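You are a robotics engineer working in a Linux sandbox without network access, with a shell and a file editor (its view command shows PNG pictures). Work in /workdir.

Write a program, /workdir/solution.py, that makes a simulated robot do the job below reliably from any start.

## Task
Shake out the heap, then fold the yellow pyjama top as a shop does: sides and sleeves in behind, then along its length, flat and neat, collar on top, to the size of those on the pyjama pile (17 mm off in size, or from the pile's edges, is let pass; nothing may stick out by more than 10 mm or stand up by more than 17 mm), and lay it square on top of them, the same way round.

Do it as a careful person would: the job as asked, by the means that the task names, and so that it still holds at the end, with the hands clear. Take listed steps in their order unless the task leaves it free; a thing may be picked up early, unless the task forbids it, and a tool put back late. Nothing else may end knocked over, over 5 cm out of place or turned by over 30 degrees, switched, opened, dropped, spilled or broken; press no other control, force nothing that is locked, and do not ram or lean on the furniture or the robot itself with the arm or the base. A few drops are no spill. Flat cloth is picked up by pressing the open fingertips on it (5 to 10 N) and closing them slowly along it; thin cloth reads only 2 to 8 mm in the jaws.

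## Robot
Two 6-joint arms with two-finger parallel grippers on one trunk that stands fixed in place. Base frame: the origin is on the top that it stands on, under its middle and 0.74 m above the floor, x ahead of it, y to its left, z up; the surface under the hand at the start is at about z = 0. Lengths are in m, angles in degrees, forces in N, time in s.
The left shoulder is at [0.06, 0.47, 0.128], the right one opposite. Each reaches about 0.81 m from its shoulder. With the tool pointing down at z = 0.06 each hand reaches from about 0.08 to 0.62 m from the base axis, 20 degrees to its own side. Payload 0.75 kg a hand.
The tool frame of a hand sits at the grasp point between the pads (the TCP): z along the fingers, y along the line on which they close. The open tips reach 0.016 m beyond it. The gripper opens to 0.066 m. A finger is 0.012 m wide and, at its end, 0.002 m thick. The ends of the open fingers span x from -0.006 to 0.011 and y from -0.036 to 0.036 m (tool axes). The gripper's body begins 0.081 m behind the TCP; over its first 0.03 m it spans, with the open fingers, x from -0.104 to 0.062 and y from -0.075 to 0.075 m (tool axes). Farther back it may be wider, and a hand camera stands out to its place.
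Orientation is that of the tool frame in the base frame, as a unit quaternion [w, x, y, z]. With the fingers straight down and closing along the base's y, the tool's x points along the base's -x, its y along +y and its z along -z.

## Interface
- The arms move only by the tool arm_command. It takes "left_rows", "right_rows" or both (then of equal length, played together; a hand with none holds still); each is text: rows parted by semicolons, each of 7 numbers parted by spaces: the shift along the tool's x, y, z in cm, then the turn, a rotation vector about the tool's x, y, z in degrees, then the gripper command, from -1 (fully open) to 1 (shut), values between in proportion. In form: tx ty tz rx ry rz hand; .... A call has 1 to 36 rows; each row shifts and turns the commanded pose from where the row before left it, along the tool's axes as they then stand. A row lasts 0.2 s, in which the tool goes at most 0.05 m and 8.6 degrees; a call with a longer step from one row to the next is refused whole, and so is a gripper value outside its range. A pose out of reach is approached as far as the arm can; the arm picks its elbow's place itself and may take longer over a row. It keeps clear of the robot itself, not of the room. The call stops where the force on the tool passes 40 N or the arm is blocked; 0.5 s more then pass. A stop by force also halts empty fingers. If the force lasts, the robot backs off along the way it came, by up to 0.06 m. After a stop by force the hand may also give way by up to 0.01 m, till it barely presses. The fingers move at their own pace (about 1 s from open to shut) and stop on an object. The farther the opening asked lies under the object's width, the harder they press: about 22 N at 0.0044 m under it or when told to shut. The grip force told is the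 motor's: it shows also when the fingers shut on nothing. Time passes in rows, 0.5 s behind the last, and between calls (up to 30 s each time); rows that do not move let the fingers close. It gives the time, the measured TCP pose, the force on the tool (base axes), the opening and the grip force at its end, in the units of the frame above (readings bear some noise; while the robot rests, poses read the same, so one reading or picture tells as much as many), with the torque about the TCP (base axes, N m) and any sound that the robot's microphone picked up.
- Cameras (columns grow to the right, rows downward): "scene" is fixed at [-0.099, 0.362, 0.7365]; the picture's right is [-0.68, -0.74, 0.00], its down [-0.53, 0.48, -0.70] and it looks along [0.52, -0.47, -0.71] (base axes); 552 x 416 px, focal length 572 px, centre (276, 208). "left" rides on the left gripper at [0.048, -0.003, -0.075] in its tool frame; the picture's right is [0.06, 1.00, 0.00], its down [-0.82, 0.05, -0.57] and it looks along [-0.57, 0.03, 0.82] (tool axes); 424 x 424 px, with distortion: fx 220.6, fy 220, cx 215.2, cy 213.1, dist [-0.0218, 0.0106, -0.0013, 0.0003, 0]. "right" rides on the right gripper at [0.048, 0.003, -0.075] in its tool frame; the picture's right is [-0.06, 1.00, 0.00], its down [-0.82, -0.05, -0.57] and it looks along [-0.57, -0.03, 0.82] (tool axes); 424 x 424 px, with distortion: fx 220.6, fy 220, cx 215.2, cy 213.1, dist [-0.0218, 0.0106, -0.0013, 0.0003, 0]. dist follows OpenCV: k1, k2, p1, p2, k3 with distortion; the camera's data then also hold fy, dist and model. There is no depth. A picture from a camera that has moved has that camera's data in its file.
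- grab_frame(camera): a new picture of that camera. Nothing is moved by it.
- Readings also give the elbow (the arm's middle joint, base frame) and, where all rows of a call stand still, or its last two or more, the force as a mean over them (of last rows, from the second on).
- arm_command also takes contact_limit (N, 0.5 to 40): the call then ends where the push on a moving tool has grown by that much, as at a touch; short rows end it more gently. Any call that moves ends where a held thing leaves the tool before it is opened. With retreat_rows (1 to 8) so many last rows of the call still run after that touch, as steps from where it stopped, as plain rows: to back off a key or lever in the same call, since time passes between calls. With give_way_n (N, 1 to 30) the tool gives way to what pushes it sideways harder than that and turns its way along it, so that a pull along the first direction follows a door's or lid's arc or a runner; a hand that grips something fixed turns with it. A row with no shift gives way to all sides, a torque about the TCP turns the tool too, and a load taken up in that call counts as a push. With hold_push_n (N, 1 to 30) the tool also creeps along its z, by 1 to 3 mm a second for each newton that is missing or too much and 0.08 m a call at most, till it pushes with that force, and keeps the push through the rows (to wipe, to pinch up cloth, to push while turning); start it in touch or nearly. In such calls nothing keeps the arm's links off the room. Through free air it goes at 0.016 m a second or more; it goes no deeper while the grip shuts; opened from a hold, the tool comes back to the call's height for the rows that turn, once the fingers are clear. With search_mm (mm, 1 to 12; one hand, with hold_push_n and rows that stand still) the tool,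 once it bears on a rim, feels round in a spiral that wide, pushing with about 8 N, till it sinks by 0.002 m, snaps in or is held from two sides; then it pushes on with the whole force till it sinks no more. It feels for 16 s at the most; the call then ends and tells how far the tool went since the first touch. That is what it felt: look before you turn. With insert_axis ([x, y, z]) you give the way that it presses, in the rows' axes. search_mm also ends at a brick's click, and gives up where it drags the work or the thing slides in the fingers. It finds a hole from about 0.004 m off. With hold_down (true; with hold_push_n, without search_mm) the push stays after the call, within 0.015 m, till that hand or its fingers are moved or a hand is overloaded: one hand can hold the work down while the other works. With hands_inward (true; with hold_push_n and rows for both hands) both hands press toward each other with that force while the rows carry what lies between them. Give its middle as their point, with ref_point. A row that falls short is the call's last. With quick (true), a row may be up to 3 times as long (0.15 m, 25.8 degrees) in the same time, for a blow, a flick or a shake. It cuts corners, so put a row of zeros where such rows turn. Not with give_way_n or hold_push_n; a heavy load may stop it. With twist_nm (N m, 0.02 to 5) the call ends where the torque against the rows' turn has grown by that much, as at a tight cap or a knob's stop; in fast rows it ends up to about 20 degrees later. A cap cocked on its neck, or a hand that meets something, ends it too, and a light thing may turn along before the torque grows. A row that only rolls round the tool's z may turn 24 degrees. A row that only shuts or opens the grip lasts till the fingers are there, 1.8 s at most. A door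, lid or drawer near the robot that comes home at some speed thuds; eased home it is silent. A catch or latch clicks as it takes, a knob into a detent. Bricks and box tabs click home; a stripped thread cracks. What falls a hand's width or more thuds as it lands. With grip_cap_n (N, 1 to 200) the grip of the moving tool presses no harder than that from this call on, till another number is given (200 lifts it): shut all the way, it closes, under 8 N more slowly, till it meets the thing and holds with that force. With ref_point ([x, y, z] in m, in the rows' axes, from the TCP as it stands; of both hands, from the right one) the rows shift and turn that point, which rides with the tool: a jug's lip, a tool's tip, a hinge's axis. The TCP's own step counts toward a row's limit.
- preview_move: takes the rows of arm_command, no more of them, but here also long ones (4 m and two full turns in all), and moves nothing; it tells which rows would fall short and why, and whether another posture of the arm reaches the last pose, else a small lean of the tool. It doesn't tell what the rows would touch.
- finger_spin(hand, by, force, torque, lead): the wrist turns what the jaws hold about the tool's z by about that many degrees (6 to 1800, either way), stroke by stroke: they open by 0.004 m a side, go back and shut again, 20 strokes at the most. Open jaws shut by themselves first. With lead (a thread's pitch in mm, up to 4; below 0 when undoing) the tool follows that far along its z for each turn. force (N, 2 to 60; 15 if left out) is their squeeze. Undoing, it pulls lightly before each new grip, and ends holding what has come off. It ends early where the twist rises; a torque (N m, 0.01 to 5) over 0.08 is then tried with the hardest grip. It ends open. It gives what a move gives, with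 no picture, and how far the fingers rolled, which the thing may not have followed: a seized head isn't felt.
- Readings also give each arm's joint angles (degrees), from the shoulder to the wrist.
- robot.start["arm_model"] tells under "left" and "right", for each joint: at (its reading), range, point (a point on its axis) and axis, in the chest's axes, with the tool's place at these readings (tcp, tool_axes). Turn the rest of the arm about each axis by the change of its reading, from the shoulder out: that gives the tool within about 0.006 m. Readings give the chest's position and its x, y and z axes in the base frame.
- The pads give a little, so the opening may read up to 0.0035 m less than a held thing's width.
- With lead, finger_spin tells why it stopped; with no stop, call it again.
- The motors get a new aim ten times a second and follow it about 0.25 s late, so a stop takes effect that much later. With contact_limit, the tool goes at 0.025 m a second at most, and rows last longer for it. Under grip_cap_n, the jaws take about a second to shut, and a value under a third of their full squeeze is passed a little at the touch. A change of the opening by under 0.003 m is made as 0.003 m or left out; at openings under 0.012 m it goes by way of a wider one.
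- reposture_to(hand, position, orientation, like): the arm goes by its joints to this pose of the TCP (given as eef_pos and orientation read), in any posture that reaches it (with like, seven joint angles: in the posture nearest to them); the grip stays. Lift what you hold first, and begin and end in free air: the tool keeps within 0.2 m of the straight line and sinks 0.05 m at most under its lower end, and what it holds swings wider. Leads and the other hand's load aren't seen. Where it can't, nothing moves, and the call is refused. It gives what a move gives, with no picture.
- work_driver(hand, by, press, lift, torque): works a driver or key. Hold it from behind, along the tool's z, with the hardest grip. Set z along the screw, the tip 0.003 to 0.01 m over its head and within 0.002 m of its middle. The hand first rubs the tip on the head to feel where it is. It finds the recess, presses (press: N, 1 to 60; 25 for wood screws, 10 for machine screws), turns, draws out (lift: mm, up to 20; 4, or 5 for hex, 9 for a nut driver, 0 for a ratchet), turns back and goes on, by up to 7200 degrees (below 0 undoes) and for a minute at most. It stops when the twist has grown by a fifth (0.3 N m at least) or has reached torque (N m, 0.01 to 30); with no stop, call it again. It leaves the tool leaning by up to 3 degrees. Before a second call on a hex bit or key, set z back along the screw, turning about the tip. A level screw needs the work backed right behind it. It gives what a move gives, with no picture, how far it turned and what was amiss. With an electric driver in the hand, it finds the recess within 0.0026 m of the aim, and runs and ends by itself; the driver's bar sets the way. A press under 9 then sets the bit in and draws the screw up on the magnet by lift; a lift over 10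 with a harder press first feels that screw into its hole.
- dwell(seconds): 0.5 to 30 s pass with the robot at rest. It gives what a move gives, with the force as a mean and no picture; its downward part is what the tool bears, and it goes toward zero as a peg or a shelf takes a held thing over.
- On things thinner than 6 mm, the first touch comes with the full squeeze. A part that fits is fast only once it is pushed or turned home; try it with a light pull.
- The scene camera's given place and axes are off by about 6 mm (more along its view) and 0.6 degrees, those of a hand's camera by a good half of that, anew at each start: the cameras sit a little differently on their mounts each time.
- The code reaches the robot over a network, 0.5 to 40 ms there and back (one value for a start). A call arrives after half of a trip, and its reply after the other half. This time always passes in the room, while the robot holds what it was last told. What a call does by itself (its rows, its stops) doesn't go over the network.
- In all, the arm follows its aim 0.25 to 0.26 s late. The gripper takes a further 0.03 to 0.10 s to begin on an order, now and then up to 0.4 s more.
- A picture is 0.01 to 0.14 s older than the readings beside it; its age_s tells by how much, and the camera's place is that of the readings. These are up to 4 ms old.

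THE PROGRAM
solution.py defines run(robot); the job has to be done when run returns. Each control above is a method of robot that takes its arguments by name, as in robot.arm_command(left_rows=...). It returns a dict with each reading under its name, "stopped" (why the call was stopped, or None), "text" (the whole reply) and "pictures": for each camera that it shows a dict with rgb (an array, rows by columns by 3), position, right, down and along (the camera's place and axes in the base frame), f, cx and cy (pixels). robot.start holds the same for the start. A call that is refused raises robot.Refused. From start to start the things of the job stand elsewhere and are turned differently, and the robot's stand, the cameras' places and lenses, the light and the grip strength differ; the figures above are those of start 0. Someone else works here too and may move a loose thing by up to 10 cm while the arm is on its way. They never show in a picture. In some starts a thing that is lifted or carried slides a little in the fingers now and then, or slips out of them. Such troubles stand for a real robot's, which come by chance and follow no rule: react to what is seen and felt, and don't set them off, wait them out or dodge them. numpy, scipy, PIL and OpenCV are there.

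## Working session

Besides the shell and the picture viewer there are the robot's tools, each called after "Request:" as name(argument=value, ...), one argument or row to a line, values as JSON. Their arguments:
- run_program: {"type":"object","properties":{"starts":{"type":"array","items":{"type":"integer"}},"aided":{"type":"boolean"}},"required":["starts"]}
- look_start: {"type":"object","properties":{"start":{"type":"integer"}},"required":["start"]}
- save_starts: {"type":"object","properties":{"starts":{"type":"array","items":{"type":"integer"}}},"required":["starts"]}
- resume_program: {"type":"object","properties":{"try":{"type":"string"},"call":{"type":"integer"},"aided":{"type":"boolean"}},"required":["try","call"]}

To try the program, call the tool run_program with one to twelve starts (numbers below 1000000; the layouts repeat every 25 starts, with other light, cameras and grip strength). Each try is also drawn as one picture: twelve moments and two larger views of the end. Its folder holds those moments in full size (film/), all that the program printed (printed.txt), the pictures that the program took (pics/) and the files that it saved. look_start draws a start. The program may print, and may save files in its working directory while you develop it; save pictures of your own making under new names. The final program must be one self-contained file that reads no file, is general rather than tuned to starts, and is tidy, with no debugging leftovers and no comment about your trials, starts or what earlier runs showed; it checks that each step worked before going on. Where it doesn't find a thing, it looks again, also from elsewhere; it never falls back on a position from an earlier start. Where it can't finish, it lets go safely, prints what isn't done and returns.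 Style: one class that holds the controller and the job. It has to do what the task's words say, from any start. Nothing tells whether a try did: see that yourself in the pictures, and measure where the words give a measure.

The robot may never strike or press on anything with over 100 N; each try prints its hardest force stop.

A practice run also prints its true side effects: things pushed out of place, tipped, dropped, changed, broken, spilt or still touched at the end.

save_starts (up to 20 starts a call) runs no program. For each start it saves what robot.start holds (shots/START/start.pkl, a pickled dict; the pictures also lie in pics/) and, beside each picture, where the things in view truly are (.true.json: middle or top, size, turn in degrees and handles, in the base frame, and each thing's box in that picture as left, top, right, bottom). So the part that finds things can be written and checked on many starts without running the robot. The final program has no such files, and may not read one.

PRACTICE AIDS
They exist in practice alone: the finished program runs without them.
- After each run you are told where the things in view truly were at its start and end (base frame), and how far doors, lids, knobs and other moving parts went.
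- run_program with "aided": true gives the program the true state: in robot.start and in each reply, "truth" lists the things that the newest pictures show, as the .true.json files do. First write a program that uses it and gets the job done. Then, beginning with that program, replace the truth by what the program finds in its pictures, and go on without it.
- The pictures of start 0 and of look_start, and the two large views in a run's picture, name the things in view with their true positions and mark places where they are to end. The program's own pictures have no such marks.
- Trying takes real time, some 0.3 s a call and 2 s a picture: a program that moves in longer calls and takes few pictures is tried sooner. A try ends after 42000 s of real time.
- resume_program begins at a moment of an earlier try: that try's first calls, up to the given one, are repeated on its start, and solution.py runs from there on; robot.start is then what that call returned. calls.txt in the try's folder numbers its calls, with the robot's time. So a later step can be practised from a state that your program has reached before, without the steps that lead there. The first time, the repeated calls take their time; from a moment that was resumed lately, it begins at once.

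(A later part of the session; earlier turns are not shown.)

```bash
cd /workdir/dev; sed -n 360,700p job.py; cat tail.py devrun.py v9.py mk fk
```

```text
            if stopped:
                break
        self.pile = slid(self.pile, way)

    def bring_pile(self, goal, find):
        """Slides the pile to a goal pose, again where it is seen to have fallen short."""
        for _ in range(3):
            if near(self.pile, goal):
                return
            self.slide(goal)
            self.pile = find(self.pile)
        if not near(self.pile, goal):
            raise RuntimeError("the pile does not slide as it should")

    # ---- Shaking out and laying flat.

    def see_heap(self, earlier):
        cloth = cloth_in(earlier, 0.02)
        centre = centre_of(self.look(centre_of(cloth["patch"]) if cloth["whole"] else (0.33, 0.0), 0.25, 0.02)["patch"])
        pictures = self.survey(centre, 0.15)
        sharp, rough = footprint(earlier + pictures), footprint(pictures)
        self.cloth = dict(self.cloth, patch=sharp if area(sharp) > 0.7 * area(rough) else rough, height=0.006)
        return self.cloth["patch"]

    def spread_heap(self, patch):
        """Takes the heap by the cuffs that poke out at its far ends, shakes it out and lays it down."""
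        ends = dict(zip(HANDS, sorted(far_ends(patch), key=lambda end: -end[1])))
        inward = {hand: tip_of(patch, end) for hand, end in ends.items()}
        self.pinch({hand: (vec(*ends[hand], 0) + 0.018 * inward[hand], np.cross(UP, inward[hand])) for hand in HANDS}, CUFF_PINCH)
        axes = {hand: turn_to(inward[hand], 90) @ self.here(hand)[1] for hand in HANDS}
        self.carry(self.shifted(0.06 * UP))
        y, span = 0.04, 0.43
        try:
            self.carry(self.pair((0.33, y, 0.25), 0.30, axes), self.pair((0.38, y, 0.45), span, axes))
            self.shake(vec(0.38, y, 0.45), span, axes)
            self.carry(*(self.pair((x, y, z), span, axes) for x, z in ((0.58, 0.38), (0.55, 0.31), (0.21, 0.02))))
            self.let_go({hand: 0.03 * SIDE[hand] * along(90) for hand in HANDS})
        except RuntimeError:
            self.put_down()

    def see_tangle(self):
        cloth = self.look((0.36, 0.0), 0.25, 0.008)
        centre = centre_of(cloth["patch"])
        level = self.level_at(centre)
        return self.look(centre, 0.18, level + 0.012, level)["patch"] if level else cloth["patch"]

    def shake_open(self, patch):
        """Takes the top, however it lies, by two corners; stretches and shakes it, and lays it so that its other end falls open."""
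        edge, ends = outline(patch), far_ends(patch)
        if self.free_end is not None:
            corners = [edge[np.argmax(edge @ along(self.free_end + skew)[:2])] for skew in (-45, 45)]
            ends = corners if np.linalg.norm(corners[0] - corners[1]) > 0.14 else ends
        ends, self.free_end = dict(zip(HANDS, sorted((vec(*end, 0) for end in ends), key=lambda end: -end[1]))), None
        facing, span = heading_of(ends["left"] - ends["right"]) - 90, np.clip(np.linalg.norm(ends["left"] - ends["right"]) - 0.03, 0.15, 0.42)
        inward = {hand: tip_of(patch, end[:2]) for hand, end in ends.items()}
        levels = [self.level_at(end) for end in ends.values()]
        self.pinch({hand: (ends[hand], inward[hand]) for hand in HANDS}, OPENING_PINCH,
                   {hand: (vec(0.3, 0.1 + SIDE[hand] * span / 2, 0), -facing) for hand in HANDS}, min(levels), np.ptp(levels) + 0.025)
        axes = {hand: upright(turn(UP, -facing) @ self.here(hand)[1]) for hand in HANDS}
        centre = vec(0.4, 0.08, 0.46)
        self.hang(centre, span, axes, facing)
        self.shake(centre, span, axes)
        if span < BODY_WIDTH - 0.03:
            self.move(self.pair(centre, BODY_WIDTH - 0.02, axes), contact_limit=9)
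            span = np.linalg.norm(self.tips("left") - self.tips("right")) - 0.01
            self.shake(centre, span, axes)
        self.carry(*(self.pair((x, 0.09, z), span, axes, pace=0.04) for x, z in ((0.56, 0.42), (0.55, 0.36), (0.2, 0.02))))
        self.let_go({hand: -0.025 * along(0) for hand in HANDS})
        self.free_end = 0.0

    def lay_by_hem(self, top, left_side, hem_far):
        """Hangs the top from its hem, shakes it and lays it along the table, clear of the pile."""
        half, y = top["width"] / 2 - 0.016, np.clip(self.home["outline"][:, 1].max() + 0.296, 0.045, 0.062 if hem_far else 0.1)
        span, (first, last, way) = 2 * half + 0.012, (0.097, 0.535, 1) if hem_far else (0.62, 0.18, -1)
        axes, facing, _ = self.take_end(top, left_side, half, (min(first, last), y))
        if abs(facing) > 45:
            axes = {hand: upright(axes[hand]) for hand in HANDS}
        centre = vec(0.3 if hem_far else 0.45, y, 0.47)
        self.hang(centre, span, axes, facing)
        self.shake(centre, span, axes)
        self.carry(self.pair((first, y, 0.45), span, axes, rows=7), self.pair((first, y, 0.45), span, axes, rows=3),
                   self.pair((first + way * 0.03, y, 0.4), span, axes, rows=2),
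                   self.pair((last - way * 0.03, y, 0.035), span, axes, pace=0.04), self.pair((last, y, 0.008), span, axes, rows=2))
        self.let_go({hand: 0.025 * way * along(0) for hand in HANDS})
        self.free_end = 180.0 if hem_far else 0.0

    def lay_across(self, top, left_side):
        """Puts the hem down a quarter turn round, where each hand can take the corner that the other had."""
        half = top["width"] / 2 - 0.016
        axes, facing, _ = self.take_end(top, left_side, half, (0.34, 0.1), -90.0)
        axes, span = {hand: upright(axes[hand]) for hand in HANDS}, 2 * half + 0.012
        turning = ((0.08, 0.43, -30), (0.13, 0.44, -60), (0.2, 0.42, -90), (0.17, 0.33, -90), (0.2, 0.19, -90), (0.02, 0.03, -90))
        self.carry(self.shifted(0.05 * UP), self.pair((0.36, 0.05, 0.36), span, axes, facing),
                   *(self.pair((0.34, y, z), span, axes, heading) for y, z, heading in turning),
                   self.pair((0.34, -0.01, 0.01), span, axes, -90, rows=2))
        self.let_go({hand: 0.025 * along(-90) for hand in HANDS})
        self.free_end = 90.0

    def smooth_sleeve(self, top, side):
        """Holds the body down with one hand and strokes a sleeve outward with the other, which turns back a curled cuff."""
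        hand = hand_for(top, side)
        holder, level = OTHER[hand], 0.01 * UP
        start, goal, hold = spot(top, 0.345, 0.115 * side), spot(top, 0.305, 0.27 * side), spot(top, 0.345, -0.085 * side)
        spots, openings = {hand: start, holder: hold}, {hand: 0.03, holder: 0.05}
        axes = pinch_axes({hand: (start, np.cross(UP, goal - start)), holder: (hold, along(top["heading"]))})

        def leg(places, **more):
            return {**more, **{each: (place, axes[each], openings[each]) for each, place in places.items()}}

        self.swing({each: (*reaching(each, spots[each] + 0.13 * UP, axes[each]), openings[each]) for each in HANDS})
        self.move(leg({each: spots[each] + 0.03 * UP for each in HANDS}), leg({holder: hold + 0.005 * UP, hand: start + level}, rows=2))
        self.pressed.update(HANDS)
        self.send({holder: [(*self.aim(holder), openings[holder])] * 4}, hold_push_n=12, hold_down=True,
                  insert_axis=(-axes[holder][2]).round(4).tolist())
        self.move(leg({hand: 0.35 * start + 0.65 * goal + level}, pace=0.02), leg({hand: goal + 0.02 * UP}, pace=0.01))
        self.move(leg({each: self.here(each)[0] + 0.13 * UP for each in HANDS}))

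    def see_top(self, laid):
        """The top by its hem, or None if no hem shows. `laid` tells how it was last put down: "along", "across" or otherwise."""
        cloth = self.look((0.36, 0.05), 0.25, 0.002)
        top = square_end(cloth["patch"], BODY_WIDTH, {"along": 0.22, "across": 0.07}.get(laid, 0.14), self.free_end if laid else None)
        if not top or top["fit"] < 0.8 or abs(top["width"] - BODY_WIDTH) > 0.035 or laid == "along" and top["length"] < FLAT_LENGTH - 0.03:
            return None
        return dict(top, face_up=area(cloth["white"]) > MOON_AREA,
                    curled=[side for side in (1, -1) if (side * top["local"][:, 1]).max() < SLEEVE_REACH])

    def lay_flat(self):
        """Lays the top by its hem, one way and the other, until it lies flat, front down, with its collar toward the robot."""
        laid = None
        for _ in range(10):
            try:
                top = self.see_top(laid)
                if top and laid == "along" and top["curled"]:
                    for side in top["curled"]:
                        self.smooth_sleeve(top, side)
                    top = self.see_top(laid)
                if top is None:
                    laid = self.shake_open(self.cloth["patch"])
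                    continue
                if laid == "along" and ready_to_fold(top):
                    return top
                left_side = 1 if laid == "across" or top["face_up"] else -1
                if abs(wrapped(top["heading"] + 90 - 90 * left_side)) > 115:
                    self.lay_across(top, -left_side)
                    laid = "across"
                else:
                    self.lay_by_hem(top, left_side, abs(top["heading"]) < 135)
                    laid = "along"
            except RuntimeError as trouble:
                print(f"While {self.undone}, {trouble}.")
                laid = None
                self.put_down()
        raise RuntimeError("the top does not come to lie flat")

    # ---- Folding.

    def fold_point(self, top, side, start, goal, rise, level):
        """Pinches the edge at (length, aside) on one side, and lays that point of the edge at the goal."""
        hand, inward = hand_for(top, side), -side * along(top["heading"] + 90)
        self.park(*HANDS)
        depth = self.pinch({hand: (spot(top, start[0], side * start[1]), inward)})[hand]
        place, R = self.here(hand)
        self.carry(*({"pace": 0.035, hand: (p, R, 0.0)} for p in arch(place, spot(top, goal[0], side * (goal[1] + depth), level), rise)))
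        self.let_go({hand: 0.02 * inward}, 0.028)

    def see_sides(self, top):
        return seen_from(top, outline(self.look(spot(top, 0.21, 0), 0.22, 0.004)["patch"]))

    def fold_sides(self, top):
        """Folds the sides in over the back, first at the hem and then by the sleeves."""
        width = self.home["width"]
        for side in (1, -1):
            goal = 0.025, width - HEM_ALLOWANCE - top["width"] / 2
            self.persist(lambda: self.see_sides(top),
                         lambda local: self.fold_point(top, side, (0.025, breadth(local, side, 0.025)), goal, 0.068, 0.012))
        for side, level in ((1, 0.016), (-1, 0.022)):
            goal, rise = (CUFF_AT[0], width - SLEEVE_ALLOWANCE - CUFF_AT[1]), 0.85 * (CUFF_AT[1] - width / 2 - EDGE_PINCH.depth)
            self.persist(lambda: self.see_sides(top), lambda local: self.fold_point(top, side, cuff_of(local, side), goal, rise, level))

    def see_strip(self, top):
        strip = square_end(self.look(spot(top, 0.21, 0), 0.2, 0.009)["patch"], self.home["width"], 0.3, top["heading"])
        if not strip or strip["length"] < FLAT_LENGTH - 0.01 or not straight(strip, self.home["width"], 0.08):
            raise RuntimeError("the sides have not come to lie straight")
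        return strip

    def fold_length(self, strip):
        """Lays the hem over toward the shoulders, midway between the sides there; returns its width."""
        lower_half = strip["length"] - self.home["length"] - EXTRA_LENGTH
        (middle, width), there = cross_section(strip["local"], 0.03), cross_section(strip["local"], 2 * lower_half - 0.03)[0]
        half = width / 2 - HEM_INSET
        depths = self.take_end(dict(strip, middle=spot(strip, 0.0, middle)), -1, half, spot(strip, 0.38, 0))[2]
        arches = {hand: arch(self.here(hand)[0], spot(strip, 2 * lower_half - depths[hand] - 0.002, there - SIDE[hand] * half, 0.022), 0.135)
                  for hand in HANDS}
        self.carry(*({"pace": 0.04, **{hand: (p, self.here(hand)[1], 0.0) for hand, p in zip(arches, places)}} for places in zip(*arches.values())))
        self.let_go({hand: 0.01 * along(strip["heading"]) for hand in HANDS}, 0.03)

    def see_pack(self, strip):
        """The folded top by its fold, and how far from that its hem lies."""
        patch = self.look(spot(strip, 0.32, 0), 0.11, 0.014)["patch"]
        pack = square_end(patch, self.home["width"], 0.17, strip["heading"])
        if not pack or abs(pack["length"] - self.home["length"] - EXTRA_LENGTH) > 0.02 or not straight(pack, self.home["width"], 0.06):
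            raise RuntimeError("the top has not come to the pile's size")
        return dict(pack, hem=strip["length"] - pack["length"] - FOLD_ALLOWANCE, hem_width=cross_section(strip["local"], 0.03)[1],
                    outline=outline(patch))

    # ---- Laying it on the pile.

    def lay_on_pile(self, pack):
        """Lifts the folded top by all the layers of its open end, which turns its front up, and lays it on the pile from the fold on."""
        pile, length = self.pile, pack["hem"] - CORNER_BACK
        middle, width = cross_section(pack["local"], length - 0.02)
        half = np.clip(pack["hem_width"] / 2 + 0.005, width / 2 - 0.008, width / 2)
        grasps = {hand: (spot(pack, length, middle - SIDE[hand] * half), along(pack["heading"] + 180 - SIDE[hand] * CORNER_SKEW))
                  for hand in HANDS}
        self.pinch(grasps, CORNER_PINCH, {hand: (spot(pile, 0.05, 0.075 * SIDE[hand]), pile["heading"] - heading_of(grasps[hand][1]))
                                          for hand in HANDS})
        held = {hand: seen_from(pack, self.tips(hand)) - (0, middle) for hand in HANDS}
        axes = {hand: turn(UP, -heading_of(grasps[hand][1])) @ upright(self.here(hand)[1]) for hand in HANDS}
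        hang = np.mean([held[hand][0] for hand in HANDS])

        def leg(frame, ahead, high, skew=0.0, **more):
            return {"pace": 0.03, **more, **{hand: (spot(frame, ahead + held[hand][0] - hang, TAUT * SIDE[hand] - held[hand][1], high),
                                                    turn(UP, frame["heading"] + SIDE[hand] * skew) @ axes[hand], 0.0) for hand in HANDS}}

        lift = {"middle": spot(pack, hang, middle), "heading": pack["heading"] + 180}
        self.carry(self.shifted(0.04 * UP + 0.005 * along(lift["heading"])), leg(lift, 0.25 * hang, 0.65 * hang + 0.02, -CORNER_SKEW / 2),
                   leg(lift, 0.7 * hang, hang + PILE_TOP + 0.04))
        fold = pack["length"] - SHORTENING - 1.5 * pile["length"]
        landing, last, skew = fold - LANDING, fold + hang + PULL, UNTWIST * CORNER_SKEW
        over = leg(pile, landing - 0.005, PILE_TOP + hang + 0.03)
        self.carry(over, dict(over, rows=3))
        self.carry(leg(pile, landing + 0.005, PILE_TOP + hang - 0.005),
                   *(leg(pile, landing + share * (last - landing), PILE_TOP + LAY_LEVEL + high * hang, share * skew)
                     for share, high in ((0.55, 0.58), (0.92, 0.12), (1, 0))),
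                   leg(pile, last, PILE_TOP + LAY_LEVEL, skew, rows=2))
        self.let_go({hand: BRUSH * along(pile["heading"] + SIDE[hand] * skew) for hand in HANDS}, 0.032, 0.008)
        self.free_end = pile["heading"]

    def look_over_edges(self, pile):
        """Pictures from right above each edge of the pile, which show truly what overhangs it at whatever height."""
        self.park("left")
        corners = vec(-1, 1, 1, 1, 1, -1, -1, -1).reshape(4, 2) * (pile["length"] / 2, pile["width"] / 2)
        cells, pictures = seen_from(pile, plan_points(0.0)) / np.abs(corners[0]), []
        for a, b in zip(corners, np.roll(corners, 1, axis=0)):
            edge = np.linspace(spot(pile, *a, PILE_TOP + 0.015), spot(pile, *b, PILE_TOP + 0.015), 9)
            points = np.vstack([edge + 0.02 * along(heading) for heading in (0, 90, 180, 270)])
            picture, = self.view_from({"right": overhead_pose("right", edge.mean(0) + 0.25 * UP, points)})
            picture["trust"] = 1 + 30 * (cells @ np.sign((a + b).round(6)) >= np.abs(cells).max(2)).astype(np.uint8)
            pictures.append(self.placed(picture))
        return pictures

    def see_stack(self):
        """The outline of the top on the pile, as seen from the pile's middle."""
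        self.cloth = cloth_in(self.look_over_edges(self.pile), PILE_TOP + 0.016)
        return seen_from(self.pile, outline(self.cloth["patch"]))

    def draw_out(self, local):
        """Draws the upper half by the collar to the pile's end, which rolls the fold in by half as much."""
        pile, ahead = self.pile, along(self.pile["heading"])
        middle, tips = collar_tips(local)
        self.park("right")
        self.pinch({hand: (spot(pile, *tips[hand]), -ahead) for hand in HANDS}, COLLAR_PINCH, level=PILE_TOP)
        arches = {}
        for hand in HANDS:
            way = spot(pile, pile["length"] / 2 + OVERDRAW, tips[hand][1] - middle + 0.003 * SIDE[hand]) - spot(pile, *tips[hand])
            place = self.tips(hand)
            arches[hand] = arch(place, vec(*(place + way)[:2], PILE_TOP + 0.014), DRAW_RISE)
        self.carry(*({hand: (p, self.here(hand)[1], 0.0) for hand, p in zip(arches, places)} for places in zip(*arches.values())))
        self.let_go({hand: 0.022 * ahead for hand in HANDS}, 0.03, 0.012)

    def pat(self):
        spots = {hand: spot(self.pile, -0.055, 0.06 * SIDE[hand], PILE_TOP) for hand in HANDS}
        axes = pinch_axes({hand: (place, along(self.pile["heading"])) for hand, place in spots.items()})
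        self.park("right")
        self.swing({hand: (*reaching(hand, place + 0.12 * UP, axes[hand]), 0.055) for hand, place in spots.items()})
        self.move(*({"rows": 3, **{hand: (place + high * UP, axes[hand], 0.055) for hand, place in spots.items()}} for high in (0.045, PAT_LEVEL, PAT_LEVEL)))
        self.move({hand: (place + 0.12 * UP, axes[hand], 0.055) for hand, place in spots.items()})

    def check_stack(self, leeway):
        """Raises unless the top lies on the pile front up, of its size and square with it."""
        self.see_stack()
        beyond = overhangs(self.pile, self.cloth["patch"])
        if np.abs(beyond).max() > leeway or np.abs(beyond.reshape(2, 2).sum(1)).max() > leeway:
            raise RuntimeError("the top has not come to lie square on the pile")
        if area(self.cloth["white"]) < MOON_AREA:
            raise RuntimeError("the top's front does not show")

    # ---- The job.

    def fold_and_stack(self, leeway):
        self.undone = "laying the top flat"
        top = self.lay_flat()
        self.undone = "folding the top"
        self.fold_sides(top)
        strip = self.persist(lambda: self.see_strip(top), self.fold_length)
        pack = self.see_pack(strip)
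        self.undone = "laying the top on the pile"
        self.home = self.pile = self.find_pile(self.pile)
        self.bring_pile(slid(self.pile, way_into_reach(self.pile, pack["outline"][::5])), self.find_pile)
        self.persist(lambda: self.see_pack(strip), self.lay_on_pile)
        self.persist(self.see_stack, self.draw_out)
        self.see_stack()
        self.pat()
        self.check_stack(leeway)

    def work(self):
        pictures = self.take_bearings()
        self.home = self.pile = self.find_pile(pile_in(pictures))
        self.persist(lambda: self.see_heap(pictures), self.spread_heap)
        for attempt in range(ATTEMPTS):
            try:
                self.fold_and_stack(LEEWAY)
                break
            except RuntimeError as trouble:
                if attempt == ATTEMPTS - 1:
                    raise
                print(f"While {self.undone}, {trouble}: shaking it out anew.")
                self.put_down()
                self.persist(self.see_tangle, self.shake_open)
                self.bring_pile(self.home, self.find_pile)
        self.undone = "sliding the pile back to its place"
        self.bring_pile(self.home, self.find_stack)
        self.park(*HANDS)

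    def give_up(self):
        """Lets go of the top, puts the pile back and takes the hands clear, each as far as it can be done."""
        for step in (self.put_down, lambda: self.pile and self.bring_pile(self.home, lambda expected: expected), lambda: self.park(*HANDS)):
            with contextlib.suppress(RuntimeError, self.robot.Refused):
                step()


def run(robot):
    job = Job(robot)
    try:
        job.work()
        print("The top lies folded on the pile.")
    except (RuntimeError, robot.Refused) as trouble:
        job.give_up()
        print(f"Not done: {job.undone}, and what follows it, since {trouble}.")

import inspect, os, pickle, time, traceback
TAGS = {"see_heap": "heap", "see_top": "top", "see_sides": "sides", "see_strip": "strip", "see_pack": "pack", "see_stack": "laid", "find_pile": "pile", "find_stack": "final", "see_tangle": "tangle"}
STAGES = ("spread_heap", "shake_open", "lay_by_hem", "lay_across", "smooth_sleeve", "fold_point", "fold_length", "lay_on_pile", "slide", "put_down", "draw_out", "tuck")


def caller(names):
    return next((f.function for f in inspect.stack(0) if f.function in names), "?")


def brief(d):
    return {k: np.round(v, 3) if isinstance(v, (float, np.floating, np.ndarray)) else v for k, v in d.items() if k not in ("local", "outline", "patch", "white")} if isinstance(d, dict) else d


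class Dev(Job):
    def __init__(self, robot):
        super().__init__(robot)
        self.log, self.t0, self.n, self.last_truth, self.calls = open("log.txt", "a"), time.time(), 0, None, 0
        self.piles = {}
        np.set_printoptions(precision=4, suppress=True, linewidth=250, legacy="1.25")
        for name in ("square_end", "bared", "overhangs", "straight", "way_into_reach"):
            globals()[name] = self.logged(globals().setdefault("_" + name, globals()[name]), name)
        for name in ("see_top", "find_pile", "find_stack", "see_pack"):
            setattr(self, name, self.logged(getattr(self, name), name))
        globals()["print"] = lambda *a, **k: __import__("builtins").print(*a, **k) if k else (self.note("PRINT", *a), __import__("builtins").print(*a))

    def logged(self, f, name):
        def g(*a, **k):
            out = f(*a, **k)
            self.note(name.upper(), brief(out))
            return out
        return g

    def note(self, *things):
        print(f"[{self.reply['time_s']:.1f} {time.time() - self.t0:.0f} #{self.calls}]", *things, file=self.log, flush=True)

    def see_truth(self, reply):
        for t in reply.get("truth") or []:
            if "yellow" in t["name"]: self.last_truth = t
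            elif "folded" in t["name"]: self.piles[t["centre"][2] > 0.02] = (t["centre"], t["yaw"])

    def send(self, paths, **options):
        stopped = super().send(paths, **options)
        self.calls += 1
        self.see_truth(self.reply)
        self.note("  ", len(next(iter(paths.values()))), options or "", *(f"{h[0]} {self.tips(h).round(3)} e{(1000 * (self.reading(h)[0] - self.sent[h][0])).round()} F{self.reply[h + '_force']} g{self.gap(h)}" for h in paths), stopped or "")
        if stopped: self.note("STOP", caller(STAGES), stopped)
        return stopped

    def press_and_close(self, hand, *a):
        super().press_and_close(hand, *a)
        self.note("PINCH", caller(STAGES), hand, self.gap(hand))

    def carry(self, *legs, **options):
        super().carry(*legs, **options)
        if caller(STAGES) in ("lay_on_pile", "shake_open", "draw_out"): self.glance(caller(STAGES)[:5])

    def put_down(self):
        self.note("PUT DOWN", traceback.format_exc()); self.glance("mishap")
        super().put_down()

    def settle(self, hand):
        super().settle(hand); self.calls += 1

    def take(self, camera):
        reply = self.robot.grab_frame(camera=camera); self.calls += 1
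        self.see_truth(reply)
        robot, self.robot = self.robot, type("R", (), {"grab_frame": staticmethod(lambda camera: reply)})
        picture = super().take(camera)
        self.robot = robot
        return picture

    def survey(self, *a):
        return self.keep(TAGS.get(caller(TAGS), "x"), super().survey(*a))

    def look_down(self, *a):
        return self.keep(TAGS.get(caller(TAGS), "x"), super().look_down(*a))

    def look_over_edges(self, *a):
        return self.keep("laid", super().look_over_edges(*a))

    def keep(self, tag, pictures):
        self.n += 1
        pickle.dump(dict(pics=[{k: v for k, v in p.items() if k != "layers"} for p in pictures], truth=self.last_truth, piles=self.piles, errors=self.errors, pile=self.pile, home=self.home), open(f"k{self.n:03d}_{tag}.pkl", "wb"))
        self.note("KEEP", self.n, tag, {k: v for k, v in (self.last_truth or {}).items() if k not in ("name", "box")}, "PILES", self.piles)
        return pictures

    def glance(self, tag):
        self.keep("g_" + tag, [self.take(c) for c in ("scene",) + HANDS])


def run(robot):
    job = Dev(robot)
    s = int(os.getcwd().split("start")[-1].split("_")[0])
    v = variant(s); globals().update(v); job.note(s, v)
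    try:
        job.work(); print("done")
    except (RuntimeError, robot.Refused) as e:
        job.note(traceback.format_exc()); print("failed", e); job.give_up()
    except Exception as e:
        job.note(traceback.format_exc()); print("BUG", e)
    print(s, "real", round(time.time() - job.t0))


def variant(s):
    order = [0, 2, 3, 4, 5, 7, 8, 11, 14, 15, 20, 23]
    k = order.index(s % 25) if s % 25 in order else s % 12
    v = dict(ATTEMPTS=1, LEEWAY=0.05, EVEN=0.04, CORNER_SKEW=40.0, CORNER_BACK=-0.003, SHORTENING=0.022, PULL=0.0, LANDING=0.008)
    v.update(HEM_ALLOWANCE=(0.012, 0.02)[k % 2], CUFF_AT=((0.318, 0.329)[k // 2 % 2], 0.247), EXTRA_LENGTH=(0.008, 0.013, 0.018)[k % 3])
    v.update(COLLAR_PINCH=(Pinch(0.02, 0.038, 4, True), Pinch(0.018, 0.036, 0, False))[k // 6], PAT_LEVEL=(0.012, 0.004)[k // 3 % 2])
    return v
#!/bin/bash
cd /workdir/dev; cat core_head.py core_cam.py core_see.py core_plan.py job.py "$@" > ../solution.py
#!/bin/bash
cd /workdir; python3 dev/fake2.py 0 1 2 3 4 5 6 7 8 9 10 11 12 > /tmp/a.txt 2>&1 & python3 dev/fake2.py 13 14 15 16 17 18 19 20 21 22 23 24 > /tmp/b.txt 2>&1; wait
cat /tmp/a.txt /tmp/b.txt | cut -c1-130 | uniq -w 25 | grep -v "pretend\|^done\| real \|slipped or caught\.$" | paste -sd' ' | sed 's/releases [0-9]*/\n/g' | grep -n -v "^ *sim time [0-9]* $"
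```

```bash
cd /workdir/dev; cat tl.py hm.py pv.py mv.py lays.py st.py
```

```text
"""offline helpers"""
import sys,glob,pickle,os,numpy as np,cv2,time
sys.path.insert(0,'/workdir/dev'); import vw
for _f in ('core_head','core_cam','core_see'): exec(open(f'/workdir/dev/{_f}.py').read())
def old_picture(f):
    d=vw.load(f); p=dict(d['pic']); p['camera']=d['cam']; p['axes']=camera_axes(p); p['position']=np.asarray(p['position'],float)
    if d['cam']!='scene': p['joints']=np.array(d['read'][d['cam']+'_joint angles'])[[0,1,3,4,5,6]]*JOINT_SIGN[d['cam']]
    p['tag']=d['tag']; p['truth']=d.get('truth'); return p
def place(p,errors):
    p['place'],p['view']=corrected_camera(p,errors[p['camera']]); p['layers']=colour_layers(p); return p
def mosaic(pics,height=0.003,up=2,box=(0.0,0.7,-0.55,0.45),power=3):
    """rgb mosaic, +x up, +y left"""
    x0,x1,y0,y1=box; res=CELL/up
    X,Y=np.meshgrid(np.arange(x1,x0,-res),np.arange(y1,y0,-res),indexing='ij'); P=np.stack([X,Y,np.full(X.shape,height)],-1)
    acc=np.zeros(X.shape+(3,),'f4'); W=np.zeros(X.shape,'f4')
    for p in pics:
        uv,d=project(p,P); ok=cv2.remap(p['layers'][...,3].copy(),uv,None,cv2.INTER_LINEAR)>0.99
        im=cv2.remap(p['rgb'],uv,None,cv2.INTER_CUBIC).astype('f4')
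        m=(p['layers'][...,0]>0.8)&(p['layers'][...,3]>0)
        g=np.array([175,135,60])/np.median(p['rgb'][m],0) if m.sum()>500 else 1.0
        st=(p['place'][2]-height)/np.linalg.norm(P-p['place'],axis=2)
        w=np.minimum(cv2.distanceTransform(ok.astype('u1'),cv2.DIST_L2,3)/15,1)*(np.clip(st-0.35,0,1)**2/d**2)**power
        acc+=im*g*w[...,None]; W+=w
    return np.clip(acc/(W[...,None]+1e-12),0,255).astype('u1')
def px(p,box,up=2): return int(round((box[3]-p[1])/CELL*up)),int(round((box[1]-p[0])/CELL*up))
def show_mask(m): return np.ascontiguousarray(m[::-1,::-1])
"""hm.py run tags starts cols: height maps"""
exec(open('/workdir/dev/mv.py').read().split("if __name__")[0])
import time
def heights(pictures, box, zs, cell=0.001):
    xs, ys = np.arange(box[0], box[1], cell), np.arange(box[2], box[3], cell)
    grid = np.stack([*np.meshgrid(xs, ys, indexing='ij'), np.zeros((len(xs), len(ys)))], -1)
    greys = []
    for p in pictures:
        g = np.log(p['rgb'][..., :2].astype(np.float32).mean(2) + 8)
        g = cv2.GaussianBlur(g, (0, 0), 0.7) - cv2.GaussianBlur(g, (0, 0), 1.6)
        greys.append(np.dstack([g, p['layers'][..., 3]]))
    scores = []
    for z in zs:
        tot = 0; n = 0; sq = 0
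        for p, g in zip(pictures, greys):
            w = cv2.remap(g, project(p, grid + z * UP)[0], None, cv2.INTER_LINEAR)
            ok = (w[..., 1] > 0.99).astype(np.float32); a = w[..., 0] * ok
            a = a / np.sqrt(cv2.GaussianBlur(a * a, (0, 0), 3) + 2e-6)
            tot = tot + a; sq = sq + a * a; n = n + ok
        scores.append(cv2.GaussianBlur((tot * tot - sq) / np.maximum(n * (n - 1), 1), (0, 0), 6))
    scores = np.array(scores)
    return np.array(zs)[scores.argmax(0)], scores.max(0)
if __name__ == '__main__':
    a = sys.argv; ims = []; box = eval(a[5]) if len(a) > 5 else (0.09, 0.39, -0.11, 0.19)
    for f in files(a[1], a[2].split(','), None if a[3] == 'all' else a[3].split(',')):
        d = load_keep(f); t0 = time.time()
        H, S = heights(d['pics'], box, np.arange(-0.004, 0.06, 0.001))
        im = cv2.applyColorMap(np.clip(H / 0.05 * 255, 0, 255).astype('u1'), cv2.COLORMAP_TURBO)[::-1, ::-1, ::-1].copy()
        im[S[::-1, ::-1] < 0.06] //= 3
        m = mosaic(d['pics'], 0.015, 2, box, power=5)
        cv2.putText(im, f.split('/')[-2].split('start')[1] + ' z%.3f' % d['truth']['top_z'], (4, 14), 0, 0.5, (255, 255, 255), 1)
        for k in range(6): cv2.rectangle(im, (10 + 20 * k, 285), (30 + 20 * k, 295), tuple(int(c) for c in cv2.applyColorMap(np.uint8([[min(255, 51 * k)]]), cv2.COLORMAP_TURBO)[0, 0, ::-1]), -1)
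        ims += [cv2.resize(m, im.shape[1::-1]), im]
        print(f[-30:], round(time.time() - t0, 1), H[S > 0.2].max().round(3), np.median(S).round(2))
    vw.sheet(ims, int(a[4]), '/workdir/pics/v.png')
"""pv.py runs tags [starts] [cols]: mosaic + height map in the pile's (or pack's) true frame"""
exec(open("/workdir/dev/hm.py").read().rsplit("if __name__",1)[0])
def framed(d,c,h):
    R=turn(UP,-h); out=[]
    for p in d['pics']:
        q=dict(p); q['place']=R@(p['place']-vec(*c[:2],0)); q['view']=R@p['view']; out.append(q)
    return out
a=sys.argv; ims=[]; box=(-0.15,0.15,-0.15,0.15)
for run in a[1].split(','):
  for f in files(run,a[2].split(','),None if len(a)<4 or a[3]=='all' else a[3].split(',')):
    d=load_keep(f); t=d['truth']; onpile=f[-8:-4]!='pack'
    if onpile: c,h=d['piles'][True] if d['piles'] else (d['pile']['middle'],d['pile']['heading']-90); h+=90; z0=0.042
    else: e=square_end(cloth_in(d['pics'],0.014)['patch'],0.19,0.17,180); c=spot(e,0.1145,0); h=e['heading']; z0=0
    pics=framed(d,c,h)
    H,S=heights(pics,box,np.arange(-0.004,0.056,0.001 if not os.environ.get('NOH') else 0.1)+z0); H=H-z0
    im=cv2.applyColorMap(np.clip(H/0.05*255,0,255).astype('u1'),cv2.COLORMAP_TURBO)[::-1,::-1,::-1].copy(); im[S[::-1,::-1]<0.06]//=3
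    m=cv2.resize(mosaic(pics,z0+0.02,2,box,power=5),im.shape[1::-1])
    for k in (m,im):
        cv2.rectangle(k,(150-95,150-115),(150+95,150+115),(255,255,255),1)
    if t:
        L=lambda P:(np.array(P)[...,:2]-c[:2])@np.stack([along(h),along(h+90)],1)[:2]
        for P,col in [(p,(255,0,0)) for p in t['corners']]+[(t['neck'],(0,255,0))]+[(p,(0,0,255)) for p in t['own_corners'][:2]]:
            u,v=L(P); cv2.circle(m,(int(150-1000*v),int(150-1000*u)),3,col,1)
    cv2.putText(m,run+' '+f.split('/')[-2].split('start')[1]+' '+f[-9:-4]+(' z%.3f'%(t['top_z']-z0) if t else ''),(4,14),0,0.5,(255,255,255),1)
    ims+=[m,im] if not os.environ.get('NOH') else [m]
vw.sheet(ims,int(a[4]) if len(a)>4 else 6,'/workdir/pics/v.png')
"""mv.py run tags [starts] [cols] [up]: mosaics of surveys"""
exec(open('/workdir/dev/tl.py').read())
def load_keep(f):
    d=vw.load(f)
    for p in d['pics']: place(p,d['errors'])
    return d
def mos(f,box=(0.04,0.64,-0.28,0.36),up=1.4,h=0.004,mark=True):
    h={"laid":0.06,"final":0.06,"pile":0.04,"pack":0.02,"strip":0.012}.get(os.path.basename(f)[5:-4],h)
    d=load_keep(f); im=mosaic([p for p in d['pics'] if p['camera']!='scene'],h,up,box,power=5); t=d['truth']
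    im=vw.grid(im,*box,CELL/up,0.1)
    if t and mark:
        for p,c in zip(t['own_corners']+[t['neck']],[(255,0,0),(255,0,255),(0,0,255),(0,255,255),(0,255,0)]): cv2.circle(im,px(p,box,up),3,c,1)
    cv2.putText(im,f.split('/')[-2].split('start')[1]+' '+os.path.basename(f)[:-4]+(' z%.3f'%t['top_z'] if t else ''),(40,14),0,0.5,(255,255,255),1)
    return im
def files(run,tags,starts=None):
    ds=sorted(glob.glob(f'/workdir/runs/{run}_start*'),key=lambda d:int(d.split('start')[1]))
    return [f for d in ds if not starts or d.split('start')[1] in starts for f in sorted(glob.glob(d+'/k*.pkl')) if os.path.basename(f)[5:-4] in tags]
if __name__=='__main__':
    a=sys.argv; starts=a[3].split(',') if len(a)>3 and a[3]!='all' else None
    box=eval(a[6]) if len(a)>6 else (0.04,0.64,-0.28,0.36)
    vw.sheet([mos(f,box,up=float(a[5]) if len(a)>5 else 1.4) for f in files(a[1],a[2].split(','),starts)],int(a[4]) if len(a)>4 else 4,'/workdir/pics/v.png')
"""numbers of every lay on the pile"""
exec(open('/workdir/dev/mv.py').read().split("if __name__")[0])
import re
mm=lambda a:' '.join('%4d'%round(1000*x) for x in np.ravel(a))
for run in sys.argv[1].split(','):
 for dd in sorted(glob.glob(f'/workdir/runs/{run}_start*'),key=lambda d:int(d.split('start')[1])):
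    L=open(dd+'/log.txt').read().split('\n'); done=set()
    for i,l in enumerate(L):
        m=re.search(r'KEEP (\d+) laid',l)
        if not m: continue
        g=[k for k in range(i) if 'g_lay_o' in L[k]]; ks=g[-1]
        if ks in done: continue
        done.add(ks)
        d=load_keep(glob.glob(dd+'/k%03d_*'%int(m[1]))[0]); est=d['pile']
        c,h=d['piles'][True] if d['piles'] else (est['middle'],est['heading']-90); pile=dict(middle=vec(*c[:2],0),heading=h+90,length=.229,width=.189)
        pk=eval([x for x in L[:i] if 'SEE_PACK' in x][-1].split('SEE_PACK ')[1].replace('array','np.array'))
        tips=lambda line:[np.array(t.split(),float) for t in re.findall(r' [lr] \[([^\]]*)\]',line)]
        end=[seen_from(pile,t) for t in tips(L[ks-1])]; over=tips(L[g[-2]-1])
        kp=[k for k in range(i) if 'PINCH lay_on' in L[k]][-2:]
        held=[seen_from(pk,tips(L[k-1])[0]) for k in kp]
        t=d['truth']; C=seen_from(pile,np.array(t['corners'])); F=C[np.argsort(C[:,0])[:2]]; F=F[np.argsort(-F[:,1])]
        print(dd.split('start')[1],'L',mm(pk['length']),'held',mm(held),'dz',mm(over[0][2]-over[1][2]),'end',mm(end),'| est',mm(seen_from(pile,est['middle'])),'%3d'%wrapped(est['heading']-pile['heading']),'| fold u',mm(F[:,0]),'v',mm([F[:,1].mean(),np.ptp(F[:,1])]),'neck',mm(seen_from(pile,np.array(t['neck']))), 'hd %d'%pile['heading'])
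"""strips in their own frame"""
exec(open("/workdir/dev/hm.py").read().rsplit("if __name__",1)[0])
def framed(d,c,h):
    R=turn(UP,-h); out=[]
    for p in d['pics']:
        q=dict(p); q['place']=R@(p['place']-vec(*c[:2],0)); q['view']=R@p['view']; out.append(q)
    return out
a=sys.argv; ims=[]
for dd in sorted(glob.glob(f'/workdir/runs/{a[1]}_start*'),key=lambda d:int(d.split('start')[1])):
    s=dd.split('start')[1]
    if a[2]!='all' and s not in a[2].split(','): continue
    fs=files(a[1],['strip'],[s])
    if not fs: continue
    st=load_keep(fs[0]); e=square_end(cloth_in(st['pics'],0.009)['patch'],0.18,0.3,180)
    if not e: continue
    m=mosaic(framed(st,spot(e,0.22,0),e['heading']),0.012,2,(-0.25,0.25,-0.125,0.125),power=5)[:500,:250].copy()
    cv2.rectangle(m,(125-95,0),(125+95,499),(255,255,255),1); cv2.putText(m,s+(' z%.3f'%st['truth']['top_z'] if st['truth'] else ''),(34,14),0,0.5,(255,255,255),1); ims.append(m)
    print(s,[round(1000*(breadth(e['local'],1,u)+breadth(e['local'],-1,u))) for u in np.arange(0.02,0.4,0.04)],round(e['length'],3))
vw.sheet(ims,6,'/workdir/pics/v.png')
```

```bash
cd /workdir/dev
sed -i "s/cv2.INTER_LINEAR)>0.99/cv2.INTER_LINEAR)>252/; s/(p\['layers'\]\[...,0\]>0.8)/(p['layers'][...,0]>204)/" tl.py
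sed -i "s/greys.append(np.dstack(\[g, p\['layers'\]\[..., 3\]\]))/greys.append(np.dstack([g, p['layers'][..., 3] \/ np.float32(255)]))/" hm.py
grep -n "252\|204" tl.py; grep -n "255" hm.py | head -3
./mk devrun.py v9.py; time ./fk
```

```text
17:        uv,d=project(p,P); ok=cv2.remap(p['layers'][...,3].copy(),uv,None,cv2.INTER_LINEAR)>252
19:        m=(p['layers'][...,0]>204)&(p['layers'][...,3]>0)
11:        greys.append(np.dstack([g, p['layers'][..., 3] / np.float32(255)]))
28:        im = cv2.applyColorMap(np.clip(H / 0.05 * 255, 0, 255).astype('u1'), cv2.COLORMAP_TURBO)[::-1, ::-1, ::-1].copy()
31:        cv2.putText(im, f.split('/')[-2].split('start')[1] + ' z%.3f' % d['truth']['top_z'], (4, 14), 0, 0.5, (255, 255, 255), 1)
26:
real	2m29.023s
user	4m20.474s
sys	0m20.511s
```

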